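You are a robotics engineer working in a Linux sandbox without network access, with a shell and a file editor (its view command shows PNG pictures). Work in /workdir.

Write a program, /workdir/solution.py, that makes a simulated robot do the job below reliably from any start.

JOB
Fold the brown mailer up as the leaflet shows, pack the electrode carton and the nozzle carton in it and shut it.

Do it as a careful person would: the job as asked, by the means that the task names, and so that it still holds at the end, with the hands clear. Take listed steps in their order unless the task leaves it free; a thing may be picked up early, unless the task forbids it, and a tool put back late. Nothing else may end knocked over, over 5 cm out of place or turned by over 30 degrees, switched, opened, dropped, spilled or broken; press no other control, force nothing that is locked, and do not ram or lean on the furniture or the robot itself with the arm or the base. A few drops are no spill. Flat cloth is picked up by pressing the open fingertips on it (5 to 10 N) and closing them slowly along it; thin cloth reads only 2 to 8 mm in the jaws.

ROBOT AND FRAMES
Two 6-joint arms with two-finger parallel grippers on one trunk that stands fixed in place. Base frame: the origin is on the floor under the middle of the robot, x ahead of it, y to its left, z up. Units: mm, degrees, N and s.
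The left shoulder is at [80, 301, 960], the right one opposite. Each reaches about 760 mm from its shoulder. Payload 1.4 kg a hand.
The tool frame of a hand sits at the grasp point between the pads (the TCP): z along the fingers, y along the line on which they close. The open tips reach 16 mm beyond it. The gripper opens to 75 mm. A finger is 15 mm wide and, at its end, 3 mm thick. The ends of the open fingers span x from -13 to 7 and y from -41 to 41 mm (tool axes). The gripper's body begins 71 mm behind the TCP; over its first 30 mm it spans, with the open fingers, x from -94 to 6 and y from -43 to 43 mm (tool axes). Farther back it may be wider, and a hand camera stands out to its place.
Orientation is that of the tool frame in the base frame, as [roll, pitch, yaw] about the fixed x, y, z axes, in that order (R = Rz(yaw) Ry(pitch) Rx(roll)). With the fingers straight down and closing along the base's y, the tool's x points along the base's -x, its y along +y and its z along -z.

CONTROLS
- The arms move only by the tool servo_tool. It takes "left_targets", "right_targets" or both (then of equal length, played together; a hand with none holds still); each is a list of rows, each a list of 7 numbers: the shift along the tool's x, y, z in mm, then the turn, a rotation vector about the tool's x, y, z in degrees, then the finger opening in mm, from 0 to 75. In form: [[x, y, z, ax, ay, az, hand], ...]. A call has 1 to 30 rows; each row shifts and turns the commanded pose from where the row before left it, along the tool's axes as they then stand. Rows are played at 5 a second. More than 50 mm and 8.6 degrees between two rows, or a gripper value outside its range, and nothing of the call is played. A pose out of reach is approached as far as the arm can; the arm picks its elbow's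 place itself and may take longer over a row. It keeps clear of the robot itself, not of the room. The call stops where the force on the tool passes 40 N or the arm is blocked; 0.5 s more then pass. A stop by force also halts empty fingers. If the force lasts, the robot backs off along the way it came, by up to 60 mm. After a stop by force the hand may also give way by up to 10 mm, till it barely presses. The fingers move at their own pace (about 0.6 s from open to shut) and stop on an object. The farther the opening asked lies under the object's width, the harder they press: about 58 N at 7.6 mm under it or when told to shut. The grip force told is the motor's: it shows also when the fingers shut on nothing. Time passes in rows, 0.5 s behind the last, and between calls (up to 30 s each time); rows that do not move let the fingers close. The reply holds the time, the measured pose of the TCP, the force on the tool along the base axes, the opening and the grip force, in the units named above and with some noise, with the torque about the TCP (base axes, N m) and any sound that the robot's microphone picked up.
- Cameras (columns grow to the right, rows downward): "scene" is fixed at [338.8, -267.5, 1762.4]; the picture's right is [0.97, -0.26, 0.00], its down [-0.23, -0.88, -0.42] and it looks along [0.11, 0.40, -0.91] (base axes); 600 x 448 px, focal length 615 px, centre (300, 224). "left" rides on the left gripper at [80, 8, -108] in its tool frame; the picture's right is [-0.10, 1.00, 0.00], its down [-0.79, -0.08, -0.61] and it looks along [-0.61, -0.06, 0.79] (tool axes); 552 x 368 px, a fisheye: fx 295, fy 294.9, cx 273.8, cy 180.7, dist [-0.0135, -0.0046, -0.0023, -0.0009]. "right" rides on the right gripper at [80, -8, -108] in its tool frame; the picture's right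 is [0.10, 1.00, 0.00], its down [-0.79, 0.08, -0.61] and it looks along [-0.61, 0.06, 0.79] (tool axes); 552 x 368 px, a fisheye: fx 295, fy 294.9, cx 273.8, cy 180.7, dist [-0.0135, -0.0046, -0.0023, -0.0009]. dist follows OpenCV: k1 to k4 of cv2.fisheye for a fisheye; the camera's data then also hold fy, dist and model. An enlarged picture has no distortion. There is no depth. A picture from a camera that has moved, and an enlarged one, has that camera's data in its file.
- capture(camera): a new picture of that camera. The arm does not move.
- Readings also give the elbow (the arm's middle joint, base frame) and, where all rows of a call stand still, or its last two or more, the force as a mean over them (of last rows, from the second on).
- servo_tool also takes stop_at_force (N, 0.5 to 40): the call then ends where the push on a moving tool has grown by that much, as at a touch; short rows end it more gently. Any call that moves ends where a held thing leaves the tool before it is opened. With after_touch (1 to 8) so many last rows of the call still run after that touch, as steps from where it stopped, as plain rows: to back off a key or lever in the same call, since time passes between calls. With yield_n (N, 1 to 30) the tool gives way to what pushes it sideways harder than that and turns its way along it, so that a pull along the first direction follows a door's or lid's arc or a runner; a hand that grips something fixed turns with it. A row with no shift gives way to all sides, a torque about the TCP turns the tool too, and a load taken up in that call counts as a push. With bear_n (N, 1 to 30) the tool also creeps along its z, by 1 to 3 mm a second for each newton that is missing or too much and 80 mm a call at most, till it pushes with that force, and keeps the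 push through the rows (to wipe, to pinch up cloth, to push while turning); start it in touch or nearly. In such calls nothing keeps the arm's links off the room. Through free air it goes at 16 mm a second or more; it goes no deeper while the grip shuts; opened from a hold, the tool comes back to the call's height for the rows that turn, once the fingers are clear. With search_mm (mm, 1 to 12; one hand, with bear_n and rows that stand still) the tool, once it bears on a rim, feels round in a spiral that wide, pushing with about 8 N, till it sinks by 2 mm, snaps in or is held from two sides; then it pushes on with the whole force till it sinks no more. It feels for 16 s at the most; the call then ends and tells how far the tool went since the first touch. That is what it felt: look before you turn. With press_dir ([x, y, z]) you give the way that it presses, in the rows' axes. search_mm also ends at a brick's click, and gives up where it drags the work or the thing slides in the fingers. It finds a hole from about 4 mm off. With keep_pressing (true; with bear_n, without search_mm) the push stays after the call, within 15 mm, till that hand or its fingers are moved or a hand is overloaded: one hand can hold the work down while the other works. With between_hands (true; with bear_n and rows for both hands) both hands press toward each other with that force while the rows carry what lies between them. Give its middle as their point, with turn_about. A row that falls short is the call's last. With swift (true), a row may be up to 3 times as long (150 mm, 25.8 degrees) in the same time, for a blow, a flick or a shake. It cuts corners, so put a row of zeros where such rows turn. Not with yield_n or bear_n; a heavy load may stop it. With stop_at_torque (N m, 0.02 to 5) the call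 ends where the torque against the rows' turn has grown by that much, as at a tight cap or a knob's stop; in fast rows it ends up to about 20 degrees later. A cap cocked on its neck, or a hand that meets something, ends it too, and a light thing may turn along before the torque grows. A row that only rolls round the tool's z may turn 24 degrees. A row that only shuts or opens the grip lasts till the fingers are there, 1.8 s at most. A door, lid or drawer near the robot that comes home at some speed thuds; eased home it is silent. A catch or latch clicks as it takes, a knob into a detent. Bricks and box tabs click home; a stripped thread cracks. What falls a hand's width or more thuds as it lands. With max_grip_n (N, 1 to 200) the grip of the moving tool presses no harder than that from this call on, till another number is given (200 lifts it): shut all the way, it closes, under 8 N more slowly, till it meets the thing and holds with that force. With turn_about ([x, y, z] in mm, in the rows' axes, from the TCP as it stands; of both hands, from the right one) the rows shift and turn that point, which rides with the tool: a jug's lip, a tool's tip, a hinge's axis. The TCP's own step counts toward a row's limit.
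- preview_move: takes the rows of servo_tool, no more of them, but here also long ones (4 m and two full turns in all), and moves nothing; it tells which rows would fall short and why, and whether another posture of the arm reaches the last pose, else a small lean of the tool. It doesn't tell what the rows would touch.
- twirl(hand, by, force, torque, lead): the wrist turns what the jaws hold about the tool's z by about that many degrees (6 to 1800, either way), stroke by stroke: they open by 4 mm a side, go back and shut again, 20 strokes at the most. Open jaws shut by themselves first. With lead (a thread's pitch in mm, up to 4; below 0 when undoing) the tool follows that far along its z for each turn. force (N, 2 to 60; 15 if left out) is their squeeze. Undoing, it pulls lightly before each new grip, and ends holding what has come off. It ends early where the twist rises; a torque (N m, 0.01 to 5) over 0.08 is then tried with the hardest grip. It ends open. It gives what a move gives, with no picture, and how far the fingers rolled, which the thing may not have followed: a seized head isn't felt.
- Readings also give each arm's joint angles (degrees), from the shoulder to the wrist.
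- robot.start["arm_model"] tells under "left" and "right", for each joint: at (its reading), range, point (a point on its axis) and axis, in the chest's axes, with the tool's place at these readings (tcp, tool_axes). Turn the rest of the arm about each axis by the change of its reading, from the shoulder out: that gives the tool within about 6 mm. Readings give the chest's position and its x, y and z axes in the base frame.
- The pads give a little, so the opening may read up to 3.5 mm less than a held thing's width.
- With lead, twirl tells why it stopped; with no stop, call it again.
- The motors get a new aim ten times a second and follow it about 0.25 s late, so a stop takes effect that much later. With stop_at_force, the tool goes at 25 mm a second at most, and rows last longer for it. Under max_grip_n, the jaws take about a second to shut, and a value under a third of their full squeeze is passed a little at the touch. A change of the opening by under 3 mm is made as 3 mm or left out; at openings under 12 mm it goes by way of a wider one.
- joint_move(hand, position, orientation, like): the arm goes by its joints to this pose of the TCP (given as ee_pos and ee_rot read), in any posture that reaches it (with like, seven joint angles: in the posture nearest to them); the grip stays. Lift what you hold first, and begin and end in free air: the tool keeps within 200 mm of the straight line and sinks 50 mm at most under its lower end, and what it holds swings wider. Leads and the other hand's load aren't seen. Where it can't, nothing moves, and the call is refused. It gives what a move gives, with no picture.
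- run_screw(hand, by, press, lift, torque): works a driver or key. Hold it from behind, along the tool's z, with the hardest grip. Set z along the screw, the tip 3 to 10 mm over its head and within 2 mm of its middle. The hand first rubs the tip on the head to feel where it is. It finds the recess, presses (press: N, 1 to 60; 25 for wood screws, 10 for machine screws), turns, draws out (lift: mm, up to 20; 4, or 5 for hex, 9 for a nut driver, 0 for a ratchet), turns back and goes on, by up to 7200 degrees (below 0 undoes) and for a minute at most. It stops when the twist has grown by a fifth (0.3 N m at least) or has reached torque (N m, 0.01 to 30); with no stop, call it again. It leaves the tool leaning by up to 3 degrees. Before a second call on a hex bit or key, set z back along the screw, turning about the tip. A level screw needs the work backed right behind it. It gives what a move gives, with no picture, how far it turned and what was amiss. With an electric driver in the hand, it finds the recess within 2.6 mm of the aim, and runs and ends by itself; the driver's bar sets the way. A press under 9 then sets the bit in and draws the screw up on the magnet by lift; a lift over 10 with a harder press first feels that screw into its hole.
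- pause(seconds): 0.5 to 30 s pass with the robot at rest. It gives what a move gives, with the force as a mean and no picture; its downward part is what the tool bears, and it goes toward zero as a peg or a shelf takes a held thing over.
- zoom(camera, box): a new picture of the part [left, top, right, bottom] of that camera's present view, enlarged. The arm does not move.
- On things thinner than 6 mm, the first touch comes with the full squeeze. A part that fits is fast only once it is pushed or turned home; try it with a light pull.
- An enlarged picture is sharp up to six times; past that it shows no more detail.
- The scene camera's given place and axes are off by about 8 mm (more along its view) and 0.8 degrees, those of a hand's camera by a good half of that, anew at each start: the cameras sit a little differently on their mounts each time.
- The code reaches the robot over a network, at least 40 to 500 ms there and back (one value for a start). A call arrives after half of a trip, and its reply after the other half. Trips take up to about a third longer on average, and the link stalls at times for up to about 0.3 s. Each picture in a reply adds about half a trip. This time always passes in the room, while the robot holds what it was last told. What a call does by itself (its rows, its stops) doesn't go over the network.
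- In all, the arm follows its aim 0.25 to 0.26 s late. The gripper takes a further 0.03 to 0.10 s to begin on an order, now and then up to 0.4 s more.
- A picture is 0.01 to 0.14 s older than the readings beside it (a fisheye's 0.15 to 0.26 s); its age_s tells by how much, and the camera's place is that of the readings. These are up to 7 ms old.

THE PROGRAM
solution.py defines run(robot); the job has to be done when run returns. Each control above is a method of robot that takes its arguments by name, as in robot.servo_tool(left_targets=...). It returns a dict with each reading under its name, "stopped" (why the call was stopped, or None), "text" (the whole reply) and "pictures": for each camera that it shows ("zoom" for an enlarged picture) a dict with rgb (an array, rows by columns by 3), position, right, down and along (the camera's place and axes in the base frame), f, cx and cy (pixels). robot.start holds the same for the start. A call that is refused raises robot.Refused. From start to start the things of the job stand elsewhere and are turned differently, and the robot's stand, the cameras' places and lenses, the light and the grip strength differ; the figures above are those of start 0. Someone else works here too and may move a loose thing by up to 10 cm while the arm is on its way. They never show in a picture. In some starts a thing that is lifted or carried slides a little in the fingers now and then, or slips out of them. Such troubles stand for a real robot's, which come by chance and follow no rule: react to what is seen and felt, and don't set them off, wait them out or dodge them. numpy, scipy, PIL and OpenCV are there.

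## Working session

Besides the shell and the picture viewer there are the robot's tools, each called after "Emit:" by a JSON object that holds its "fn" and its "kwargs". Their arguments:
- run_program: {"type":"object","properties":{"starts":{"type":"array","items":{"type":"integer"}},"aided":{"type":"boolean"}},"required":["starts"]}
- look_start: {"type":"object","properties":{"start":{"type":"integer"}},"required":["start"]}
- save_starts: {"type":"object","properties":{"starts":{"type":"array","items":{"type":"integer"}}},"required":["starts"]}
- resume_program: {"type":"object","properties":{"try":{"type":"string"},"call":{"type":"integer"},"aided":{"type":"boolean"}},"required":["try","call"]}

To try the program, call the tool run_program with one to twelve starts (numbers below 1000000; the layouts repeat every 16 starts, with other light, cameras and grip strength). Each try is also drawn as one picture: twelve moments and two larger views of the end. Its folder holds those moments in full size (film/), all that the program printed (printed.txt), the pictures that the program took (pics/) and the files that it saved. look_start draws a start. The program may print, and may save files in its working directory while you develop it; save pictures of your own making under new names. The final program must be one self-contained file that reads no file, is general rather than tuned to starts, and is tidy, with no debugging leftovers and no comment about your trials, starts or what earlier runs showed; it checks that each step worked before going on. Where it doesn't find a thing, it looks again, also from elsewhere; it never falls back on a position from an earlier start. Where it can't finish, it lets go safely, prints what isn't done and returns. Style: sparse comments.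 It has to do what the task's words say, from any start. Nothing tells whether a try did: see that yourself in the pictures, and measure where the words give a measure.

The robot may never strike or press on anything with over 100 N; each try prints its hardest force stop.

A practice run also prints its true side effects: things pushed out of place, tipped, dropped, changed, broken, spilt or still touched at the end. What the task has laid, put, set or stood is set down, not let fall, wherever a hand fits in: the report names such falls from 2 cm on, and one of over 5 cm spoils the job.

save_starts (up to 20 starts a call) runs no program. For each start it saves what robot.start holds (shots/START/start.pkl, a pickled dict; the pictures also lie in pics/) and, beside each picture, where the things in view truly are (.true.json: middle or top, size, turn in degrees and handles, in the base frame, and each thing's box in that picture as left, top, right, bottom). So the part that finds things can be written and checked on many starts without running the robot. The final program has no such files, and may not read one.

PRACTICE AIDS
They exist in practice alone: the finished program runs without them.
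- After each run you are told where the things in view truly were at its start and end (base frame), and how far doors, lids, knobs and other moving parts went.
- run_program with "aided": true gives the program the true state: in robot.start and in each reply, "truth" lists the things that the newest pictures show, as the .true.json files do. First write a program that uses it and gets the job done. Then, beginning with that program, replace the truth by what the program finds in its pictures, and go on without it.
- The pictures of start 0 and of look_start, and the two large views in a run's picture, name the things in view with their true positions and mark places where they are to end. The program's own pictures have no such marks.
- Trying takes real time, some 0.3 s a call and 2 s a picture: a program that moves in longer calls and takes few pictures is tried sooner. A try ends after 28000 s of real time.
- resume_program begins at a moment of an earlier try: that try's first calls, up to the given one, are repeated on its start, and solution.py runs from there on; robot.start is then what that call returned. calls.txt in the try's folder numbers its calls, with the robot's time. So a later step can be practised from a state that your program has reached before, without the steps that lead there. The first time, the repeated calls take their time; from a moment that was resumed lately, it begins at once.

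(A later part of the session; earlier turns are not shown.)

```bash
cd /workdir; cat src/fold.py
```

```text
from bench import *

LOCKED = {'outer': 90, 'top': 82, 'inner': 98, 'front ear': 90, 'back ear': 90}


def spring(length, angle):
    """The moment (N mm) of a crease of this length that is bent this far for the first time."""
    return 1.5 * length * np.radians(0.46 * angle + 3)


class Folder(Bench):
    """The steps of the leaflet."""

    def lift_edge(self, hand, hinge, out, camera, length, top, lean, follow, push, tilt=0):
        """One pad comes down on the table, bears on a flat flap's edge and takes it up by friction."""
        rig, grip = self.rig, 7.3 / sin(lean)
        pad = (0.5, np.sign(slanted(out, 0, camera)[:, 1] @ out) * grip / 2, TIP)

        def at(angle, gap, push, press):
            along = cos(angle) * out + sin(angle) * UP
            return self.way(slanted(out, lean - follow * angle, camera, tilt), np.r_[hinge, 0.5] + (length + gap) * along,
                            grip, pad, -push * along - press * UP)

        self.approach(hand, at(0, 7, 0, 0))
        rig.move(hand, [at(0, 7, 0, -8), at(0, 7, 0, 6)], step=10, hold=1); self.show('down', hand, pad)
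        press = 6 + np.clip(8 - rig.force(hand)[2], -5, 6)
        rig.move(hand, [at(0, 7, 0, press), at(0, 0, 14, press)], step=7, hold=1); self.show('edge', hand, pad)
        rise = [at(a, 0, np.interp(a, (0, 8), (14, push)), 0) for a in np.linspace(0, top, 19)[1:]]
        rig.move(hand, [at(0, 0, 14, press - 5)] + rise, step=20, hold=3); self.show('up', hand, pad)
        rig.move(hand, [at(0.8 * top, 0, 6, 0), at(0.5 * top, 0, 2, 0), at(0.45 * top, 12, 0, 0)], step=12); self.show('off', hand, pad)

    def raise_edge(self, hand, names, point, *args):
        """Lifts a flap's edge till it stays high enough for fingertips to pass under. names: its panels, inner first."""
        for attempt in range(7):
            height = apply(panel_frames(np.eye(4), self.folds)[names[-1]], (*point, 0))[2]
            print('edge at', round(height, 1))
            if height >= 9:
                return
            self.lift_edge(hand, *args)
            self.folds[names[0]] = max(self.folds.get(names[0], 0), 4)
            self.look({name: 12 if len(names) == 1 else 6 for name in names}, hands=(hand,), moved=2.5)
        raise Trouble(f'the {names[-1]} flap does not come up')

    def raise_front(self, lean, follow):
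        self.raise_edge('right', ('front',), (25, -111), (25, -51.5), -Y, -X, 59.5, 42, lean, follow, 16)

    def push_wall(self, hand, name, out, lead):
        """Shut fingertips lift a wall from behind, crease it nearly flat and let it come back upright."""
        rig = self.rig

        def at(angle, gap=0.0, load=1.0):
            axes = slanted(out, np.interp(angle, (25, 40, 90, 140, 170), lead), -X)
            return self.behind(name, {name: angle}, (18, out[1] * 98.5), axes, gap, load * spring(170, angle) / 47)

        rig.move(hand, [at(a) for a in range(34, 171, 8)], step=9, hold=2); self.show('top', hand); self.show('top', OTHER[hand])
        rig.robot.pause(seconds=6)
        rig.move(hand, [at(a, load=max(0, a - 100) / 70) for a in range(170, 89, -10)] + [at(88, 8, 0)], step=12); self.show('off', hand)
        self.folds.update({name: 95, f'left {name} ear': -41, f'right {name} ear': -41})
        self.let_go(hand, 25 * out + 15 * UP)

    def back_wall(self):
        rig, (left, right) = self.rig, HANDS
        self.hold_down(right, (18, -22), slanted(-Y, 50, -X))
        self.raise_edge(left, ('back', 'lid', 'tuck'), (18, 262), (18, 51.5), Y, -X, 210.7, 35, 6, 0.8, 9)

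        def under(y, z, lean):
            return self.way(slanted(Y, lean, -X), (18, 51.5 + y, z), 0)

        self.approach(left, under(224, 3, 52), back=(0, 5, 12))
        rig.move(left, [under(224, 3, 52), under(194, 4, 52)], step=12); self.show('in', left)
        rig.move(left, [under(186, 35, 62), under(170, 75, 72), under(143, 110, 74)], step=12); self.show('lift', left)
        rig.move(left, [under(128, 88, 74), under(88, 52, 73)], step=12, hold=1); self.show('half', left)
        rig.move(left, [under(102 * cos(a), 102 * sin(a), 70) for a in range(40, 91, 10)], step=12, hold=3); self.show('arc', left)
        rig.move(left, [under(102 * cos(a), 102 * sin(a), 70) for a in range(80, 39, -10)] + [under(50, 20, 70)], step=16); self.show('deep', left)

        self.push_wall(left, 'back', Y, (70, 70, 55, 40, 25))
        self.let_go(right, (0, -20, 50))
        self.folds.update(lid=-2, tuck=0)
        self.park(left)
        self.look({'back': 8, 'front': 6, 'left back ear': 10, 'right back ear': 10}, hands=(right,))

    def front_wall(self):
        rig, (left, right) = self.rig, HANDS
        axes, upright = slanted(-Y, 54, -X), slanted(-Y, 1, -X, 16)
        self.approach(right, self.way(slanted(-Y, 16, -X), (25, -175, 30), 0))
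        self.approach(left, self.way(upright, (18, -25, 5), 0))
        self.hold_down(left, (18, 20), upright, -5 * Y)
        self.folds['back'] = 85
        self.raise_front(16, 0)
        self.approach(right, self.way(axes, (18, -122, 3), 0), back=(0, -5, 12))
        rig.move(right, [self.way(axes, (18, -122, 3), 0), self.way(axes, (18, -96, 4), 0)], step=9, hold=1); self.show('in', right)
        self.push_wall(right, 'front', -Y, (56, 58, 56, 58, 61))
        self.let_go(left, (0, -15, 70))
        self.park(right)
        self.look({'front': 8, 'left front ear': 10, 'right front ear': 10}, hands=(left,))

    def carry(self, hand, poses):
        """Takes the mailer by its front wall through these poses."""
        rig, angle = self.rig, self.folds['front']
        wall = panel_frames(np.eye(4), self.folds)['front']

        def ease(axes, point):
            held = inv(self.pose) @ self.way(axes, point, 0).pose
            return min(rig.ease({hand: Way(frame(None, 30 * UP) @ pose @ held, 0)}) for pose in [self.pose] + poses)

        axes, point = max(((slanted(-Y, 84 - angle, -X, tilt), apply(wall, (x, -87, CARD / 2)))
                           for tilt in (0, 10, 20) for x in (-25, -45, -62)), key=lambda option: ease(*option))
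        print('carry', point, ease(axes, point))
        self.approach(hand, self.way(axes, point, 34), back=-38 * axes[:, 2])
        rig.move(hand, [self.way(axes, point, 34)], hold=1)
        rig.move(hand, [self.way(axes, point, 0)], hold=2, max_grip_n=30); self.show('pinch', hand)
        held = inv(self.pose) @ rig.pose(hand)
        rig.move(hand, [Way(frame(None, 3 * UP) @ pose @ held, 0) for pose in [self.pose] + poses], step=15, turn=5); self.show('carried', hand)
        rig.move(hand, [Way(poses[-1] @ held, 0)], hold=1)
        rig.settle({hand: Way(poses[-1] @ held, 0)}, (1, 1, 0))
        self.pose = planar(*(rig.pose(hand) @ inv(held))[:2, 3], yaw_of(rig.pose(hand) @ inv(held)))
        rig.move(hand, [Way(self.pose @ held, 30)], hold=2, max_grip_n=200); self.show('set', hand)
        self.let_go(hand, -45 * axes[:, 2])

    def hold_floor(self, s):
        """The hand opposite to the end s bears on the floor."""
        self.hold_down(END[-s], (-40 * s, -5), stance(205, 28, 195, s))

    def ear(self, s, wall):
        rig, hand, name = self.rig, END[s], f'{END[s]} {wall} ear'
        first, last, y = {'back': ((-15, 52, -120), (-40, 52, -135), 1), 'front': ((0, 35, -130), (20, 35, -145), -1)}[wall]

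        def at(angle, gap=0.0, load=1.0, height=None):
            axes = stance(*(first + np.subtract(last, first) * angle / 135), s)
            height = height or np.interp(angle, (-20, 30, 85, 148), (20, 32, 34, 11))
            return self.behind(name, {name: angle, wall: np.interp(angle, (0, 90), (self.folds[wall], 90))},
                               (120 * s, (51.5 + height) * y), axes, gap, load * spring(54, max(0, angle)) / 35)

        begin = int(self.folds.get(name, 0))
        gap = 12 - 0.2 * min(0, begin)
        self.approach(hand, at(begin, gap, 0), back=(30 * s, 0, 12))
        rig.move(hand, [at(begin, gap, 0)] + [at(a) for a in range(begin, 147, 12)] + [at(148)], step=10, hold=15); self.show('top', hand)
        rig.move(hand, [at(a, 0, max(0, a - 85) / 60, 10) for a in range(145, 80, -15)] + [at(78, 8, 0, 12)], step=12); self.show('off', hand)
        self.folds[name] = 86
        self.let_go(hand, (25 * s, 0, 15))

    def side(self, s):
        """One fingertip lifts the side flap and curls it over the ears while the other keeps its outer wall up."""
        hand = END[s]
        self.raise_edge(hand, (f'{hand} outer', f'{hand} top', f'{hand} inner'), (212 * s, -28), (88.3 * s, -28), s * X, -Y, 123.4, 34, 7, 0, 11, 16)
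        return self.roll(s)

    def roll(self, s):
        rig, hand, out = self.rig, END[s], s * X
        outer, top, inner = (f'{hand} {name}' for name in ('outer', 'top', 'inner'))
        first = np.sign(slanted(out, 0, -Y)[:, 1] @ -out)

        def at(rise, curl, far, lean, tilt, spread, push):
            panel = panel_frames(np.eye(4), {outer: rise, top: curl / 2, inner: curl / 2})[inner]
            tip = apply(panel, (s * (154 + far), -8, -1))
            grip = spread * max(0, 90 - s * tip[0]) / cos(lean)
            force = -push * out - 2 * sin(min(curl, 90)) * UP
            return self.way(slanted(out, lean, -Y, tilt), tip, grip, (0.5, first * (grip / 2 + 2 * (curl < 60)), TIP - 1), force)

        axes = slanted(out, 54, -Y, 5)
        self.approach(hand, self.way(axes, (222 * s, -8, 3), 0), back=(5 * s, 0, 12))
        rig.move(hand, [self.way(axes, (222 * s, -8, 3), 0), self.way(axes, (195 * s, -8, 4), 0)], step=9); self.show('in', hand)
        keys = np.array([(3, 22, 38, 54, 5, 0, 0), (15, 25, 32, 58, 10, 0, 0), (40, 26, 32, 58, 20, 0, 0.5), (68, 28, 32, 45, 26, 0, 1),
                (88, 50, 32, 22, 28, 0, 1.5), (90, 60, 33, 20, 28, 1.6, 1.5), (90, 90, 36, 20, 28, 1.35, 1), (90, 110, 38, 18, 28, 1, 2),
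                (90, 135, 42, 8, 26, 1, 2)])
        rig.move(hand, [at(*(a + (b - a) * f)) for a, b in zip(keys, keys[1:]) for f in np.linspace(0, 1, 6)[1:]], step=15); self.show('rolled', hand)
        return self.lock(s)

    def lock(self, s):
        """Pinches the double wall shut and slides down it, which drags the inner wall along till its tab clicks."""
        rig, hand = self.rig, END[s]

        def at(x, z, grip, press=0.0):
            return self.way(slanted(s * X, 0, -Y, 24), (x * s, -5, z), grip, force=-press * UP)

        def slide(top):
            for z in range(top, 4, -4):
                if not rig.clicks:
                    rig.move(hand, [at(85, z, 6, 24)], step=2.5, hold=1); self.show('press', hand)

        rig.clicks = 0
        rig.move(hand, [at(72, 12, 40), at(77, 12, 28)], step=6, hold=1); self.show('deep', hand)
        rig.move(hand, [at(80, 13, 24), at(82, 13, 20), at(83, 14, 16), at(84, 14, 12.5), at(84, 14, 6, -3)], step=4, hold=2); self.show('pinch', hand)
        slide(13)
        for _ in range(3):
            if not rig.clicks:
                rig.move(hand, [at(85, 6, 6)] + [at(85, 6, 12)] * 2 + [at(84, 36, 12)] * 2 + [at(84, 36, 6)], step=8, hold=2); self.show('again', hand)
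                slide(33)
        self.folds.update({f'{hand} {name}': angle for name, angle in LOCKED.items()}, front=89, back=89)
        rig.move(hand, [at(85, self.where(hand)[2] + 3, rig.arms[hand].grip, 2)], step=5, hold=1)
        rig.move(hand, [at(85, self.where(hand)[2] + 1, 26)], hold=2); self.show('open', hand)
        self.let_go(hand, (0, -28, 66)); self.show('away', hand)
        return rig.clicks > 0

    def press_ridge(self, s):
        """The fingertips, set across the double wall's top, press its tab home."""
        hand, axes = END[s], slanted(-Y, 12, s * X)

        def at(z, press=0.0):
            return self.way(axes, (82.5 * s, -8, z), 0, force=-press * UP)

        self.approach(hand, at(68), back=(0, 0, 12))
        self.rig.clicks = 0
        self.rig.move(hand, [at(68)], hold=1)
        extra = self.rig.settle({hand: at(68)}, within=1.5)[hand]; self.show('over', hand)
        for press in (8, 14):
            if not self.rig.clicks:
                self.rig.move(hand, [at(61, press).shifted(extra)], step=4, hold=4); self.show('ridge', hand)
        self.let_go(hand); self.show('off', hand)
        return self.rig.clicks > 0

    def pack(self, name, y, height, lean, clear=0.0):
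        """Sets a carton down lengthwise on the mailer's floor."""
        rig, (_, (_, width), hand) = self.rig, CARTONS[name]
        goal = self.pose @ frame(rot(X, lean), (0, y, CARD + clear + width / 2 * abs(sin(lean))))
        held = frame(slanted(X, 0, -SIDE[hand] * X, 10), (0, 0, height)) @ frame(None, -np.array(TIPS))
        start, _ = self.pick(name, [held])
        del self.cartons[name]

        def over(pose, z, grip, press=0.0):
            return Way(frame(None, z * UP) @ pose @ held, grip, -press * UP)

        turned = self.pose @ frame(rot(X, lean), (apply(inv(self.pose), start[:3, 3])[0], 0, 0))
        rig.move(hand, [over(start, 30, 0), over(turned, 80, 0), over(self.pose @ frame(rot(X, lean), (0, y / 3, 0)), 80, 0)], step=30, turn=8, hold=1); self.show('over', hand)
        near = over(goal, 20, 0)
        rig.move(hand, [near], hold=1)
        extra = rig.settle({hand: near}, within=1.5)[hand]; self.show('in', hand)
        goal = frame(None, extra) @ goal
        rig.move(hand, [over(goal, 0, 0, 0 if clear else 2)], step=8, hold=1); self.show('put', hand)
        rig.move(hand, [over(goal, 0, width + 5)], hold=2, max_grip_n=200); self.show('open', hand)
        rig.move(hand, [Way(goal @ held @ frame(None, (0, 0, -z)), grip) for z, grip in ((22, width + 5), (30, 0))], step=8, hold=2); self.show('up', hand)

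    def nudge(self, hand):
        """The fingers spread between the back wall and the carton, which so moves toward the front."""
        axes = slanted(-Y, 20, -SIDE[hand] * X, 10)
        spread = [(36 - g / 4.5, 10 + g / 8, g) for g in (*range(12, 37, 4), 39)]
        path = [(26, 38, 0), (36, 11, 0), (36, 10, 0), *spread, spread[-1], spread[-1]]
        self.rig.move(hand, [self.way(axes, (0, y, z), grip) for y, z, grip in path], step=8); self.show('nudged', hand)
        self.rig.move(hand, [self.way(axes, (0, y, z), 20) for y, z in ((27, 15), (27, 16), (27, 17), (0, 85))], step=14)

    def on_tuck(self, s, lid, tuck, grip=0.0, force=None):
        """The hand at the end s pinches the tuck flap from its free edge."""
        panel = panel_frames(np.eye(4), {**self.folds, 'lid': lid, 'tuck': tuck})['tuck']
        axes = panel[:3, :3] @ aim(-cos(33) * Y - sin(33) * s * X, s * X)
        return self.way(axes, apply(panel, (32 * s, 226, CARD / 2)), grip, force=force)

    def wing(self, s):
        rig, hand, holder, name = self.rig, END[s], END[-s], f'{END[s]} wing'
        lid = self.folds.get('lid', 0)
        upright = max(0, 90 - self.folds['back'] - lid)
        self.approach(holder, self.on_tuck(-s, lid, upright, 36), back=(-25 * s, 0, 45))
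        rig.move(holder, [self.on_tuck(-s, lid, upright, 36)], hold=1)
        rig.move(holder, [self.on_tuck(-s, lid, upright, 0)], hold=3, max_grip_n=200); self.show('pinch', holder)
        rig.move(holder, [self.on_tuck(-s, 12, 0, 0, -9 * UP)], step=6, hold=1); self.show('hold', holder)
        self.folds['lid'] = 12

        def at(angle, gap=0.0, load=1.0):
            axes = stance(*np.add((2, 58, -70), np.multiply((-32, 10, -40), angle / 150)), s)
            return self.behind(name, {name: angle}, (110 * s, 170), axes, gap, load * spring(91, max(60, angle)) / 33)

        def both(ways):
            return {hand: ways, holder: [self.on_tuck(-s, 12, 0, 0, -9 * UP - way.force @ self.pose[:3, :3] * 0.7) for way in ways]}

        self.approach(hand, at(0, 12, 0), back=(30 * s, 5, 10))
        rig.together(both([at(0, 12, 0)] + [at(a) for a in range(0, 61, 12)]), step=10); self.show('60', hand)
        rig.together(both([at(a) for a in range(72, 145, 12)] + [at(148)]), step=10, hold=18); self.show('top', hand); self.show('top', holder)
        rig.together(both([at(a, 0, max(0, a - 85) / 60) for a in range(145, 80, -15)] + [at(75, 10, 0)]), step=12); self.show('off', hand)
        self.folds[name] = 88
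        self.let_go(hand, (25 * s, 0, 10))

    def drop_tuck(self, s, lid, tuck):
        hand = END[s]
        self.rig.move(hand, [self.on_tuck(s, lid, tuck)], step=5)
        self.rig.move(hand, [self.on_tuck(s, lid, tuck, 34)], hold=2); self.show('open', hand)
        self.folds.update(lid=lid, tuck=tuck)
        self.let_go(hand, -55 * (inv(self.pose) @ self.rig.pose(hand))[:3, 2])

    def bend_tuck(self, s):
        """One hand holds the front wall while the other, which has the tuck flap, turns it over."""
        rig, hand, holder = self.rig, END[s], END[-s]
        axes = slanted(-Y, 0, -s * X, 48)

        def wall(grip, force=0 * UP):
            return self.way(axes, (-41 * s, -52, 44), grip, force=force)

        rig.move(hand, [self.on_tuck(s, 0, 0, 0, -4 * UP)], step=6)
        self.folds['lid'] = 0
        self.approach(holder, wall(28), back=(-22 * s, 0, 26))
        rig.move(holder, [wall(28)], hold=1)
        rig.move(holder, [wall(0)], hold=3, max_grip_n=200)
        rig.move(holder, [wall(0, -8 * UP - 1.5 * Y)], step=5); self.show('wall', holder)
        for lid, tuck in ((-8, 30), (-16, 60), (-23, 85), (-27, 102)):
            rig.move(hand, [self.on_tuck(s, lid, tuck, 0, 2.5 * Y - 3 * UP)], step=10, turn=4, hold=1); self.show('bend', hand)
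        rig.move(hand, [self.on_tuck(s, -12, 75), self.on_tuck(s, -4, 60)], step=10, turn=4); self.show('back', hand)
        rig.move(holder, [wall(0), wall(28)], hold=2)
        self.let_go(holder, (-35 * s, -5, 32))
        self.park(holder)
        self.drop_tuck(s, 8, 54)

    def close(self, s):
        """One hand backs the mailer. The other, astride the tuck flap's crease, curls the flap and leads it inside."""
        rig, hand, backer = self.rig, END[s], END[-s]
        lid, rest = self.folds['lid'], self.folds['tuck']

        def pad(side, lean, point, grip, force):
            axes = slanted(-Y, lean, s * X, 32)
            return self.way(axes, point, grip, (0.5, side * np.sign(axes[1, 1]) * grip / 2, TIP - 1), force)

        def at(lid, tuck, gap=0.0):
            panels = panel_frames(np.eye(4), {'back': 90, 'lid': lid, 'tuck': tuck})
            flap = panels['tuck']
            front = apply(flap, (0, 241, -gap))
            across = apply(panels['lid'], (0, 178, np.interp(lid, (48, 55), (-3, 0)))) - front
            lean = max(np.degrees(np.arcsin(unit(across)[2])), np.interp(lid, (0, 48), (8, -5)))
            load = np.clip((tuck - rest) / (102 - rest), 0, 1) * spring(146, max(tuck, 102)) / 31
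            drag = np.interp(lid, (48, 62), (1, 3)) - load * (0.31 + cos(tuck))
            return pad(-1, lean, front, np.linalg.norm(across), (load * flap[:3, 2] + drag * flap[:3, 1]) * (not gap))

        def down(lid, lean, grip, press):
            panel = panel_frames(np.eye(4), {'back': 90, 'lid': lid})['lid']
            return pad(1, lean, apply(panel, (0, 178, -3)), grip, -press * UP)

        def backing(way, gap=0.0):
            push = max(0, way.force @ self.pose[:3, 1])
            return self.behind('back', {'back': 90}, (0, 94), stance(168, 60, 275, s), gap, push)

        def both(ways, gap=0.0):
            return {hand: ways, backer: [backing(way, gap) for way in ways]}

        first = at(lid, rest, 8)
        self.approach(backer, backing(first, 12), back=(-15 * s, 3, 10))
        self.approach(hand, first, back=(0, 0, 15))
        extra = rig.follow(both([first], 3), step=8)
        extra = rig.follow(both([at(a, rest + 4) for a in np.linspace(lid, 48, 9)]), extra, step=8); self.show('half', hand); self.show('half', backer)
        for tuck in (72, 88, 102, 112):
            extra = rig.follow(both([at(48, tuck - 7), at(48, tuck)]), extra, step=5); self.show('curl', hand)
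        for lid, tuck in ((55, 112), (61, 111), (66, 109), (67, 108)):
            extra = rig.follow(both([at(lid, tuck)]), extra, step=5); self.show('enter', hand); print(extra)
        extra = rig.follow(both([down(68, 24, 52, 3), down(70, 18, 66, 4), down(74, 18, 75, 4)]), extra, step=4); self.show('free', hand)
        extra = rig.follow(both([down(82, 16, 75, 6)], 2), extra, step=4); self.show('down', hand)
        extra = rig.follow(both([down(90, 16, 75, 9)], 4), extra, step=4); self.show('down', hand)
        extra = rig.follow(both([down(90, 16, 75, 14)], 12), extra, step=4); self.show('down', hand)
        self.folds.update(lid=90, tuck=90)
        self.let_go(backer, (-30 * s, 10, 25)); self.show('off', hand)
        self.let_go(hand, (0, -10, 55)); self.show('off', hand)

    def press_lid(self, s):
        rig, hand = self.rig, END[s]

        def top(lid, gap=0.0, press=0.0):
            return self.behind('lid', {'back': 90, 'lid': lid}, (0, 195), slanted(-Y, 5, s * X, 15), gap, press)

        rig.move(hand, [top(62, 25), top(62, 15), top(62, 5)] + [top(a, 0, 3) for a in range(66, 91, 6)], step=6, hold=1); self.show('shut', hand)
        rig.move(hand, [top(90, 0, 10)], step=3, hold=3); self.show('press', hand)
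        self.let_go(hand, (0, 0, 50)); self.show('off', hand)

    def walls(self):
        self.hold_down('left', (22, 28), slanted(Y, 50, -X), -5 * Y)
        self.raise_front(6, 0.7)
        self.let_go('left', (0, 25, 50))
        self.back_wall()
        self.front_wall()
        low = self.fixtures[(self.fixtures[:, 2] == TABLE) & (abs(self.fixtures[:, 1]) < 170), 0]
        x = getattr(self, 'X0', 0) or np.clip(low.min(initial=900) - 170, 385, 395)
        self.carry('left', [planar((self.pose[0, 3] + x) / 2, -20, -45), planar(x, 0, -90)])
        self.look(peering=('left',), moved=8)

    def ears(self):
        for s in (1, -1):
            self.hold_floor(s)
            self.ear(s, 'back')
            self.look({f'{END[s]} back ear': 12, f'{END[s]} front ear': 10, 'front': 6}, hands=(END[s],), moved=3)
            self.ear(s, 'front')
            loose = {f'{end} {wall} ear': 10 for end in HANDS for wall in ('front', 'back')}
            if s == 1:
                self.let_go('left', (-30, 0, 70))
                self.park('left')
            self.look({**loose, 'front': 6, 'back': 6}, hands=(END[s],), moved=3)

    def sides(self):
        for s in (-1, 1):
            if s == 1:
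                self.hold_floor(s)
            clicked = self.side(s)
            self.park(END[s])
            self.let_go(END[-s], (-30 * s, 0, 70))
            self.park(END[-s])
            self.look({f'{END[s]} {name}': 8 for name in ('outer', 'top', 'inner')}, peering=(END[-s],))
            if not clicked:
                self.park(END[-s])
                print('CLICK', self.press_ridge(s))
                self.park(END[s])

    def fill(self):
        self.park()
        self.pack('electrode', 3, 6, 11)
        self.nudge('left')
        self.look(peering=('left',))
        self.park()
        self.pack('nozzle', 26, 8, 16, 8)
        self.let_go('right', (0, -25, 60))
        self.look(peering=('right',))

    def shut(self):
        self.park()
        self.wing(1)
        self.drop_tuck(-1, 5, 0)
        self.park()
        self.look({'right wing': 12, 'lid': 8, 'tuck': 8}, peering=('right',))
        self.park()
        self.wing(-1)
        self.park('left')
        self.bend_tuck(1)
        self.park()
        self.look({'left wing': 12, 'lid': 10, 'tuck': 12}, peering=('right',))
        self.park()
        self.close(1)
        self.park()
        self.look({'lid': 12}, peering=('right',))
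        self.park()
```

```bash
cd /workdir; cat src/bench.py
```

```text
from eyes import *
import itertools

X, Y = np.array([1.0, 0, 0]), np.array([0, 1.0, 0])
TIPS = (0.5, 0, TIP)
MIDDLE = np.array([0, 70, 0.0])
DRAG_SPOTS = np.array(mirrored([(55, -85), (108, -75), (60, 0), (118, -30), (118, 30), (185, 0), (108, 75), (55, 80),
                                (55, 135), (55, 185)]), float)
CARTONS = {'electrode': ('blue', (118, 38), 'left'), 'nozzle': ('yellow', (80, 36), 'right')}
# Where the left hand looks from: azimuth and size of its lean, azimuth of its camera, tilt, fingertips' height.
FIRST_SIGHTS = ((90, 0, 180, 0, 170), (180, 0, 180, 30, 130), (180, 20, 90, 40, 90), (90, 55, 180, 0, 80))
MORE_SIGHTS = ((90, 28, 180, 22, 130), (90, 45, 180, 10, 60), (100, 42, 225, 0, 100), (180, 0, 180, 10, 110), (180, 0, 90, 8, 150))
BOX_SIGHT = (90, 20, 150, 20, 130)


def sin(deg):
    return np.sin(np.radians(deg))


def cos(deg):
    return np.cos(np.radians(deg))


def slanted(toward, lean, camera, tilt=0.0):
    """Tool axes: fingers down, the hand tilted toward its camera's side, then leant toward another."""
    upright = aim(-cos(tilt) * UP - sin(tilt) * unit(camera), unit(camera))
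    return rot(unit(np.cross(UP, toward)), lean) @ upright


def heading(azimuth, s=1):
    return np.array([s * cos(azimuth), sin(azimuth), 0])


def stance(azimuth, lean, camera, s=1):
    """Tool axes of a hand that leans toward one azimuth with its camera toward another; s = -1 mirrors them."""
    return slanted(heading(azimuth, s), lean, heading(camera, s))


def raised(way, height, grip):
    return Way(frame(None, height * UP) @ way.pose, grip)


def carton_points(name, pose):
    half = np.divide(CARTONS[name][1], 2)
    return apply(pose, shell(-half[0], half[0], -half[1], half[1], 0, CARTON_HEIGHT, 12))


def crowding(points, others, room):
    """How many of the others lie within this room of the points, seen from above."""
    return (cKDTree(points[:, :2]).query(others[:, :2], distance_upper_bound=room)[0] < room).sum()


class Bench:
    """Keeps track of what is on the table and lays it out. Points are in the mailer's frame unless told otherwise."""

    def __init__(self, rig):
        self.rig, self.eyes = rig, Eyes(rig)
        self.pose, self.folds, self.cartons = None, {}, {}
        self.fixtures, self.edge = np.zeros((0, 3)), None

    def way(self, axes, point, grip, offset=TIPS, force=None):
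        """The point `offset` of the tool at a point, exerting a force there."""
        pose = self.pose @ frame(axes, np.asarray(point, float) - axes @ offset)
        return Way(pose, grip, None if force is None else self.pose[:3, :3] @ force, apply(self.pose, point))

    def where(self, hand, offset=TIPS):
        return apply(inv(self.pose) @ self.rig.pose(hand), offset)

    def others(self):
        return np.concatenate([self.fixtures] + [carton_points(*item) for item in self.cartons.items()])

    def refresh(self):
        self.rig.things = np.concatenate([self.others()] + ([] if self.pose is None else [mailer_points(self.pose, self.folds)]))

    def park(self, *hands):
        self.refresh()
        for hand in hands or HANDS:
            self.rig.park(hand)

    def approach(self, hand, way, back=(0, 0, 25)):
        self.refresh()
        self.rig.travel(hand, frame(None, self.pose[:3, :3] @ back) @ way.pose, way.grip)

    def behind(self, name, folds, spot, axes, gap=0.0, push=0.0, grip=0.0):
        """The shut fingertips against a panel's outer face, at a spot in the flat blank's coordinates."""
        panel = panel_frames(np.eye(4), {**self.folds, **folds})[name]
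        normal = panel[:3, 2]
        reach = (block(-4.5, 5.5, -3, 3, -1, 0) @ axes.T @ normal).max()
        return self.way(axes, apply(panel, (*spot, 0)) - (reach + gap) * normal, grip, force=push * normal)

    def hold_down(self, hand, spot, axes, brace=0 * UP, press=22, grip=0):
        point = np.array([*spot, CARD + 3 * abs(axes[2, 1])])
        if np.linalg.norm(self.where(hand) - point) > 60:
            self.approach(hand, self.way(axes, point, grip))
        self.rig.move(hand, [self.way(axes, point + 6 * UP, grip), self.way(axes, point, grip, force=brace - 0.8 * press * UP)], step=10, hold=1)
        self.show('hold', hand)
        asked = 0.8 * press
        for _ in range(3):
            missing = press - self.rig.force(hand)[2]
            if abs(missing) < 3:
                break
            asked += missing
            self.rig.move(hand, [self.way(axes, point, grip, force=brace - asked * UP)], hold=2); self.show('hold', hand)
        return asked

    def let_go(self, hand, shift=(0, 0, 30)):
        pose, grip = self.rig.pose(hand), self.rig.arms[hand].grip
        self.rig.move(hand, [Way(frame(None, s) @ pose, grip) for s in (6 * UP, self.pose[:3, :3] @ shift)], step=20)

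    def peer(self, hand, target, azimuth, lean, camera, tilt, height):
        """A view from a hand's camera, aimed as nearly at a point on the table as the arm allows, or None."""
        rig, s = self.rig, SIDE[hand]
        axes = slanted(heading(s * azimuth), lean, heading(s * camera), tilt)
        eye, ray = axes @ (80, 0, -124) + height * UP, axes @ (-sin(24), 0, cos(24))
        self.refresh()
        for dx, dy in sorted(itertools.product(range(-120, 121, 30), range(-70, 141, 35)), key=lambda d: np.hypot(*d)):
            tips = np.maximum(target, (300, -900, 0)) + (dx, dy * s, 0) + ray * eye[2] / ray[2] - eye + height * UP
            pose = frame(axes, tips - axes @ TIPS)
            if tips[0] > 190 and rig.ease({hand: Way(pose, 75)}) > 22 and arm_gap(hand, ik(hand, pose)[0], 75, rig.obstacles(hand)) > 30:
                rig.travel(hand, pose, 75, hold=3)
                return self.eyes.take(hand)

    def roam(self, hands, target):
        """Views of a place from one hand after the other, which is parked again unless the caller has seen enough."""
        for hand in hands:
            for sight in FIRST_SIGHTS[:3]:
                view = self.peer(hand, target, *sight)
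                if view:
                    yield view
            self.park(hand)

    def find_blank(self):
        self.pose = None
        self.park()
        for view in itertools.chain([self.eyes.take('scene')], self.roam(HANDS, np.array([370, 0, TABLE]))):
            pose, share, seen = find_blank(view)
            if share > max(0.35, 0.7 * seen):
                self.pose = pose
                return self.park()
        raise Trouble('the flat mailer is not to be seen')

    def blank_moved(self, before):
        """Whether the scene camera shows the blank elsewhere than in an earlier view."""
        fits = [Fit([self.eyes.renewed(view)], self.pose, {}, (20, 20, 0.1, 0.1, 0.1, 4), {}).search().refine()
                for view in (before, self.eyes.take('scene', mailer_points(self.pose, {})))]
        return np.linalg.norm(fits[0].x - fits[1].x) > 2 or fits[1].support() < fits[0].support() - 0.3

    def survey(self, sights):
        """All cameras look at the flat blank, which tells how they and the arms are off. Returns their views."""
        eyes = self.eyes
        for _ in range(3):
            earlier, enough = list(eyes.sights), True
            self.park()
            eyes.new_blank(self.pose)
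            views = [eyes.take('scene', mailer_points(self.pose, {}))]
            eyes.learn(views[0])
            for hand in HANDS:
                own = []
                for sight in sights:
                    view = self.peer(hand, apply(eyes.blank(), MIDDLE), *sight)
                    own += [view] * bool(view and eyes.learn(view))
                if len(own) > 2:
                    eyes.learn_tips(own)
                views, enough = views + own, enough and len(own) > 2
                self.park(hand)
            self.pose = eyes.blank()
            if not self.blank_moved(views[0]):
                if enough:
                    return [eyes.renewed(view) for view in views]
                sights = FIRST_SIGHTS + MORE_SIGHTS
            else:
                eyes.sights = earlier
                eyes.solve()
            self.find_blank()
        raise Trouble('the hand cameras do not show the flat mailer well enough')

    def views(self, hands, peering):
        """The scene camera's view of the mailer, those of some hands as they stand, and those of others sent to look."""
        for hand in peering:
            self.park(hand)
        points = mailer_points(self.pose, self.folds)
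        views = [self.eyes.take('scene', points)] + [self.eyes.take(hand) for hand in hands]
        for hand in peering:
            if hand != peering[0]:
                self.park(peering[0])
            views.append(self.peer(hand, apply(self.pose, (0, 15, 0)), *BOX_SIGHT))
        return [view for view in views if view]

    def look(self, loose=None, hands=(), peering=(), moved=4.0):
        """Fits the mailer's pose and folds to new pictures. loose: how many degrees these folds may be off."""
        loose = {**dict.fromkeys(self.folds, 4), **(loose or {})}
        fit = Fit(self.views(hands, peering), self.pose, self.folds, (moved, moved, 0.5, 0.3, 0.3, moved / 2), loose)
        pose, self.folds = fit.search().refine(shake=1.2).state()
        self.pose = planar(*pose[:2, 3], yaw_of(pose))
        return fit

    def spot_carton(self, name, view, near=(430, 0, TABLE), reach=540):
        colour, size, _ = CARTONS[name]
        pose, score = find_carton(view, colour, size, np.array(near, float), reach)
        pose, score = find_carton(view, colour, size, pose[:3, 3], 20)
        if score > 0.62:
            self.cartons[name] = pose
        return score > 0.62

    def find_carton(self, name):
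        hand = CARTONS[name][2]
        self.cartons.pop(name, None)
        for view in itertools.chain([self.eyes.take('scene')], *(self.roam([h], np.array([420, 300 * SIDE[h], TABLE])) for h in (hand, OTHER[hand]))):
            if self.spot_carton(name, view):
                return
        raise Trouble(f'the {name} carton is not to be seen')

    def take_stock(self):
        view = self.eyes.take('scene')
        for name in CARTONS:
            self.spot_carton(name, view)
        known = [mailer_points(self.pose, self.folds)] + [carton_points(*item) for item in self.cartons.items()]
        self.fixtures = find_obstacles(view, np.concatenate(known))

    def pick(self, name, holds):
        """Takes a carton across its width by the first of these holds (tool poses in its frame) that is within easy reach."""
        rig, hand = self.rig, CARTONS[name][2]

        def merit(option):
            ways = [raised(Way(option[0] @ option[1], 0), z, 62) for z in (0, 60)]
            q = ik(hand, ways[0].pose)[0]
            return min(24, *(rig.ease({hand: way}) for way in ways), 2 * arm_gap(hand, q, 62, self.fixtures)) - 0.01 * abs(q[5])

        for _ in range(6):
            if name not in self.cartons:
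                self.find_carton(name)
            self.refresh()
            options = [(self.cartons[name] @ planar(0, 0, turn, 0), held) for held in holds for turn in (0, 180)]
            pose, held = options[np.argmax([merit(option) - 1.5 * (k // 2) for k, option in enumerate(options)])]
            rig.travel(hand, raised(Way(pose @ held, 0), 60, 0).pose, 70, hold=2)
            if not self.spot_carton(name, self.eyes.take(hand), pose[:3, 3], 130):
                self.park(hand)
                self.find_carton(name)
                continue
            off = inv(pose) @ self.cartons[name]
            if np.linalg.norm(off[:3, 3]) > 25 or abs(wrap(yaw_of(off), 180)) > 20:
                continue
            pose = pose @ planar(*off[:2, 3], wrap(yaw_of(off), 180), 0)
            way = Way(pose @ held, 64)
            rig.move(hand, [raised(way, 25, 64), way], hold=1); self.show('at', hand)
            if rig.last['stopped'] is None and rig.pose(hand)[2, 3] < way.pose[2, 3] + 6:
                rig.move(hand, [raised(way, 0, 0)], hold=4, max_grip_n=25); self.show('grip', hand)
                if self.holds(name):
                    return pose, held
            rig.move(hand, [raised(way, 0, 70)] * 3 + [raised(way, 60, 70)], max_grip_n=200)
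        raise Trouble(f'the {name} carton cannot be gripped')

    def holds(self, name):
        _, (_, width), hand = CARTONS[name]
        return abs(self.rig.width(hand) - width) < 5

    def set_aside(self, name):
        """Puts a carton where it is out of the folding hands' way."""
        rig, hand = self.rig, CARTONS[name][2]
        holds = [frame(slanted(Y, lean, -X, tilt), (0, 0, 5 + abs(lean) / 2)) @ frame(None, -np.array(TIPS))
                 for lean, tilt in ((0, 0), (0, 14), (0, 26), (7, 14), (-7, 14), (12, 26), (-12, 26))]
        taken = np.r_[mailer_points(self.pose, self.folds), self.fixtures[self.fixtures[:, 2] == TABLE]]
        places = [planar(max(400, self.edge + 85) + dx, y * SIDE[hand], 0) for y in (388, 410, 435) for dx in (0, 60)]
        place = min(places, key=lambda pose: crowding(carton_points(name, pose), taken, 22))
        for _ in range(4):
            start, held = self.pick(name, holds)
            ends = [Way(pose @ held, 0) for pose in (start, place, place @ planar(0, 0, 180, 0))]
            end = max(ends[1:], key=lambda way: min(rig.ease({hand: Way(between(ends[0].pose, way.pose, f), 0)}) for f in (0.5, 1))
                      - 0.1 * abs(yaw_of(inv(ends[0].pose) @ way.pose)))
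            rig.move(hand, [raised(ends[0], 17, 0), raised(end, 17, 0), raised(end, 1, 0)], step=25, hold=1); self.show('put', hand)
            arrived = self.holds(name)
            rig.move(hand, [raised(end, 1, 62)], hold=2, max_grip_n=200)
            rig.move(hand, [raised(end, 65, 62)], step=25)
            if arrived:
                self.cartons[name] = place
                return self.park(hand)
            self.park(hand)
            self.find_carton(name)
        raise Trouble(f'the {name} carton keeps slipping')

    def drag_ways(self, spot, axes, poses, height=0.0, press=0.0):
        points = np.array([apply(pose, (*spot, CARD + 1 + height)) for pose in poses])
        steps = np.diff(points, axis=0, prepend=points[:1])
        drag = 0.6 * steps / (np.linalg.norm(steps, axis=1, keepdims=True) + 0.3)
        return [Way(frame(axes, p - axes @ TIPS), 0, press * (d - UP), p) for p, d in zip(points, drag)]

    def drag_holds(self, path):
        """For each hand a spot on the blank and tool axes that serve all along a path, or None."""
        rig = self.rig

        def choices(hand):
            for spot in DRAG_SPOTS:
                track = np.array([apply(pose, (*spot, 0)) for pose in path])
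                if track[:, 0].min() > self.edge + 22:
                    for tilt in (-5, 12, -18):
                        axes = slanted(SIDE[hand] * Y, 10, -X, tilt)
                        if all(rig.ease({hand: way}) > 20 and arm_gap(hand, ik(hand, way.pose)[0], 0, self.fixtures) > 10
                               for way in self.drag_ways(spot, axes, path[::4])):
                            yield spot, axes, track[:, 1]
                            break

        pairs = [(min((left[2] - right[2]).min(), 170) - 0.2 * abs(np.linalg.norm(left[0] - right[0]) - 230)
                  - 0.15 * np.linalg.norm(left[0] + right[0]), {'left': left[:2], 'right': right[:2]})
                 for left, right in itertools.product(*map(choices, HANDS))]
        score, holds = max(pairs, key=lambda pair: pair[0], default=(0, None))
        return holds if score > 90 else None

    def drag(self, path, holds):
        """Both hands bear on the flat blank, far apart, and draw it over the table."""
        rig = self.rig

        def both(poses, lift, bearing=1):
            return {hand: [way.shifted(extra[hand]) for way in self.drag_ways(spot, axes, poses, lift, bearing * press[hand])]
                    for hand, (spot, axes) in holds.items()}

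        travel = {hand: np.linalg.norm(apply(path[-1] - path[0], (*spot, 0))) for hand, (spot, _) in holds.items()}
        press = {hand: 3 + 8 * travel[hand] / max(travel.values()) for hand in HANDS}
        extra = {hand: np.zeros(3) for hand in HANDS}
        self.refresh()
        for hand in sorted(HANDS, key=lambda h: abs(rig.pose(h)[1, 3] - both(path[:1], 0)[OTHER[h]][0].at[1])):
            rig.travel(hand, both(path[:1], 25, 0)[hand][0].pose, 0)
        rig.together(both(path[:1], 0), step=9, hold=1); self.show('down', 'left'); self.show('down', 'right')
        holds = {hand: (self.where(hand)[:2], axes) for hand, (_, axes) in holds.items()}
        for stage in (slice(1, 3), slice(3, 5), slice(5, 7), slice(7, 9), slice(8, 9)):
            for hand in HANDS:
                extra[hand][2] += np.clip((rig.force(hand)[2] - press[hand] - 1) / 3, -2, 5)
            ways = {hand: track[stage] for hand, track in both(path, 0).items()}
            rig.together(ways, step=10); print([rig.force(h).round() for h in HANDS])
            for hand in HANDS:
                miss = rig.miss(hand, ways[hand][-1].shifted(-extra[hand]))
                extra[hand][:2] = np.clip(extra[hand] + 0.5 * miss, -12, 12)[:2]
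        self.pose = path[-1]; self.show('slid', 'left'); self.show('slid', 'right')
        rig.together({hand: [Way(frame(None, z * UP) @ rig.pose(hand), 0) for z in (-2, 5, 60)] for hand in HANDS}, step=14)

    def lay_out(self):
        """Brings the blank to lie with its lid to the left, where both hands reach behind its long walls."""
        low = self.others()[self.others()[:, 2] < TABLE + 5]

        def crowded(pose):
            return crowding(mailer_points(pose, {}), low, 8)

        best = np.clip(self.edge + 130, 335, 395)
        goal = min((planar(x, -40, 0) for x in np.arange(best, 315, -8)), key=crowded)
        for _ in range(9):
            turn = -yaw_of(self.pose)
            if abs(turn) < 5 and np.linalg.norm(self.pose[:3, 3] - goal[:3, 3]) < 14:
                return
            options, start = [], apply(self.pose, MIDDLE)
            for share, reach, back in itertools.product((1, 0.6, 0.3, 0), (1, 0.5), (0, 15, 35, 60)):
                step = share * turn / np.ceil(abs(turn) / 52 + 0.01)
                middle = start + reach * (apply(goal, MIDDLE) - start) - back * X
                path = [planar(*(start + f * (middle - start))[:2], f * step - turn) @ frame(None, -MIDDLE) for f in np.linspace(0, 1, 9)]
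                left = abs(turn - step) + 0.15 * np.linalg.norm(apply(goal, MIDDLE) - middle)
                options.append((left + 4 * sum(map(crowded, path[1:])), path))
            for _, path in sorted(options, key=lambda option: option[0]):
                holds = self.drag_holds(path)
                if holds:
                    break
            else:
                break
            self.drag(path, holds)
            self.look(hands=HANDS, moved=14)
        raise Trouble('the flat mailer cannot be brought into place')

    def prepare(self):
        self.find_blank()
        self.take_stock()
        views = self.survey(FIRST_SIGHTS)
        self.edge = find_edge(views + [self.eyes.take('scene')], self.pose)
        self.take_stock()
        for name in CARTONS:
            self.set_aside(name)
        self.look(moved=10)
        self.lay_out()
        self.survey(MORE_SIGHTS)
```

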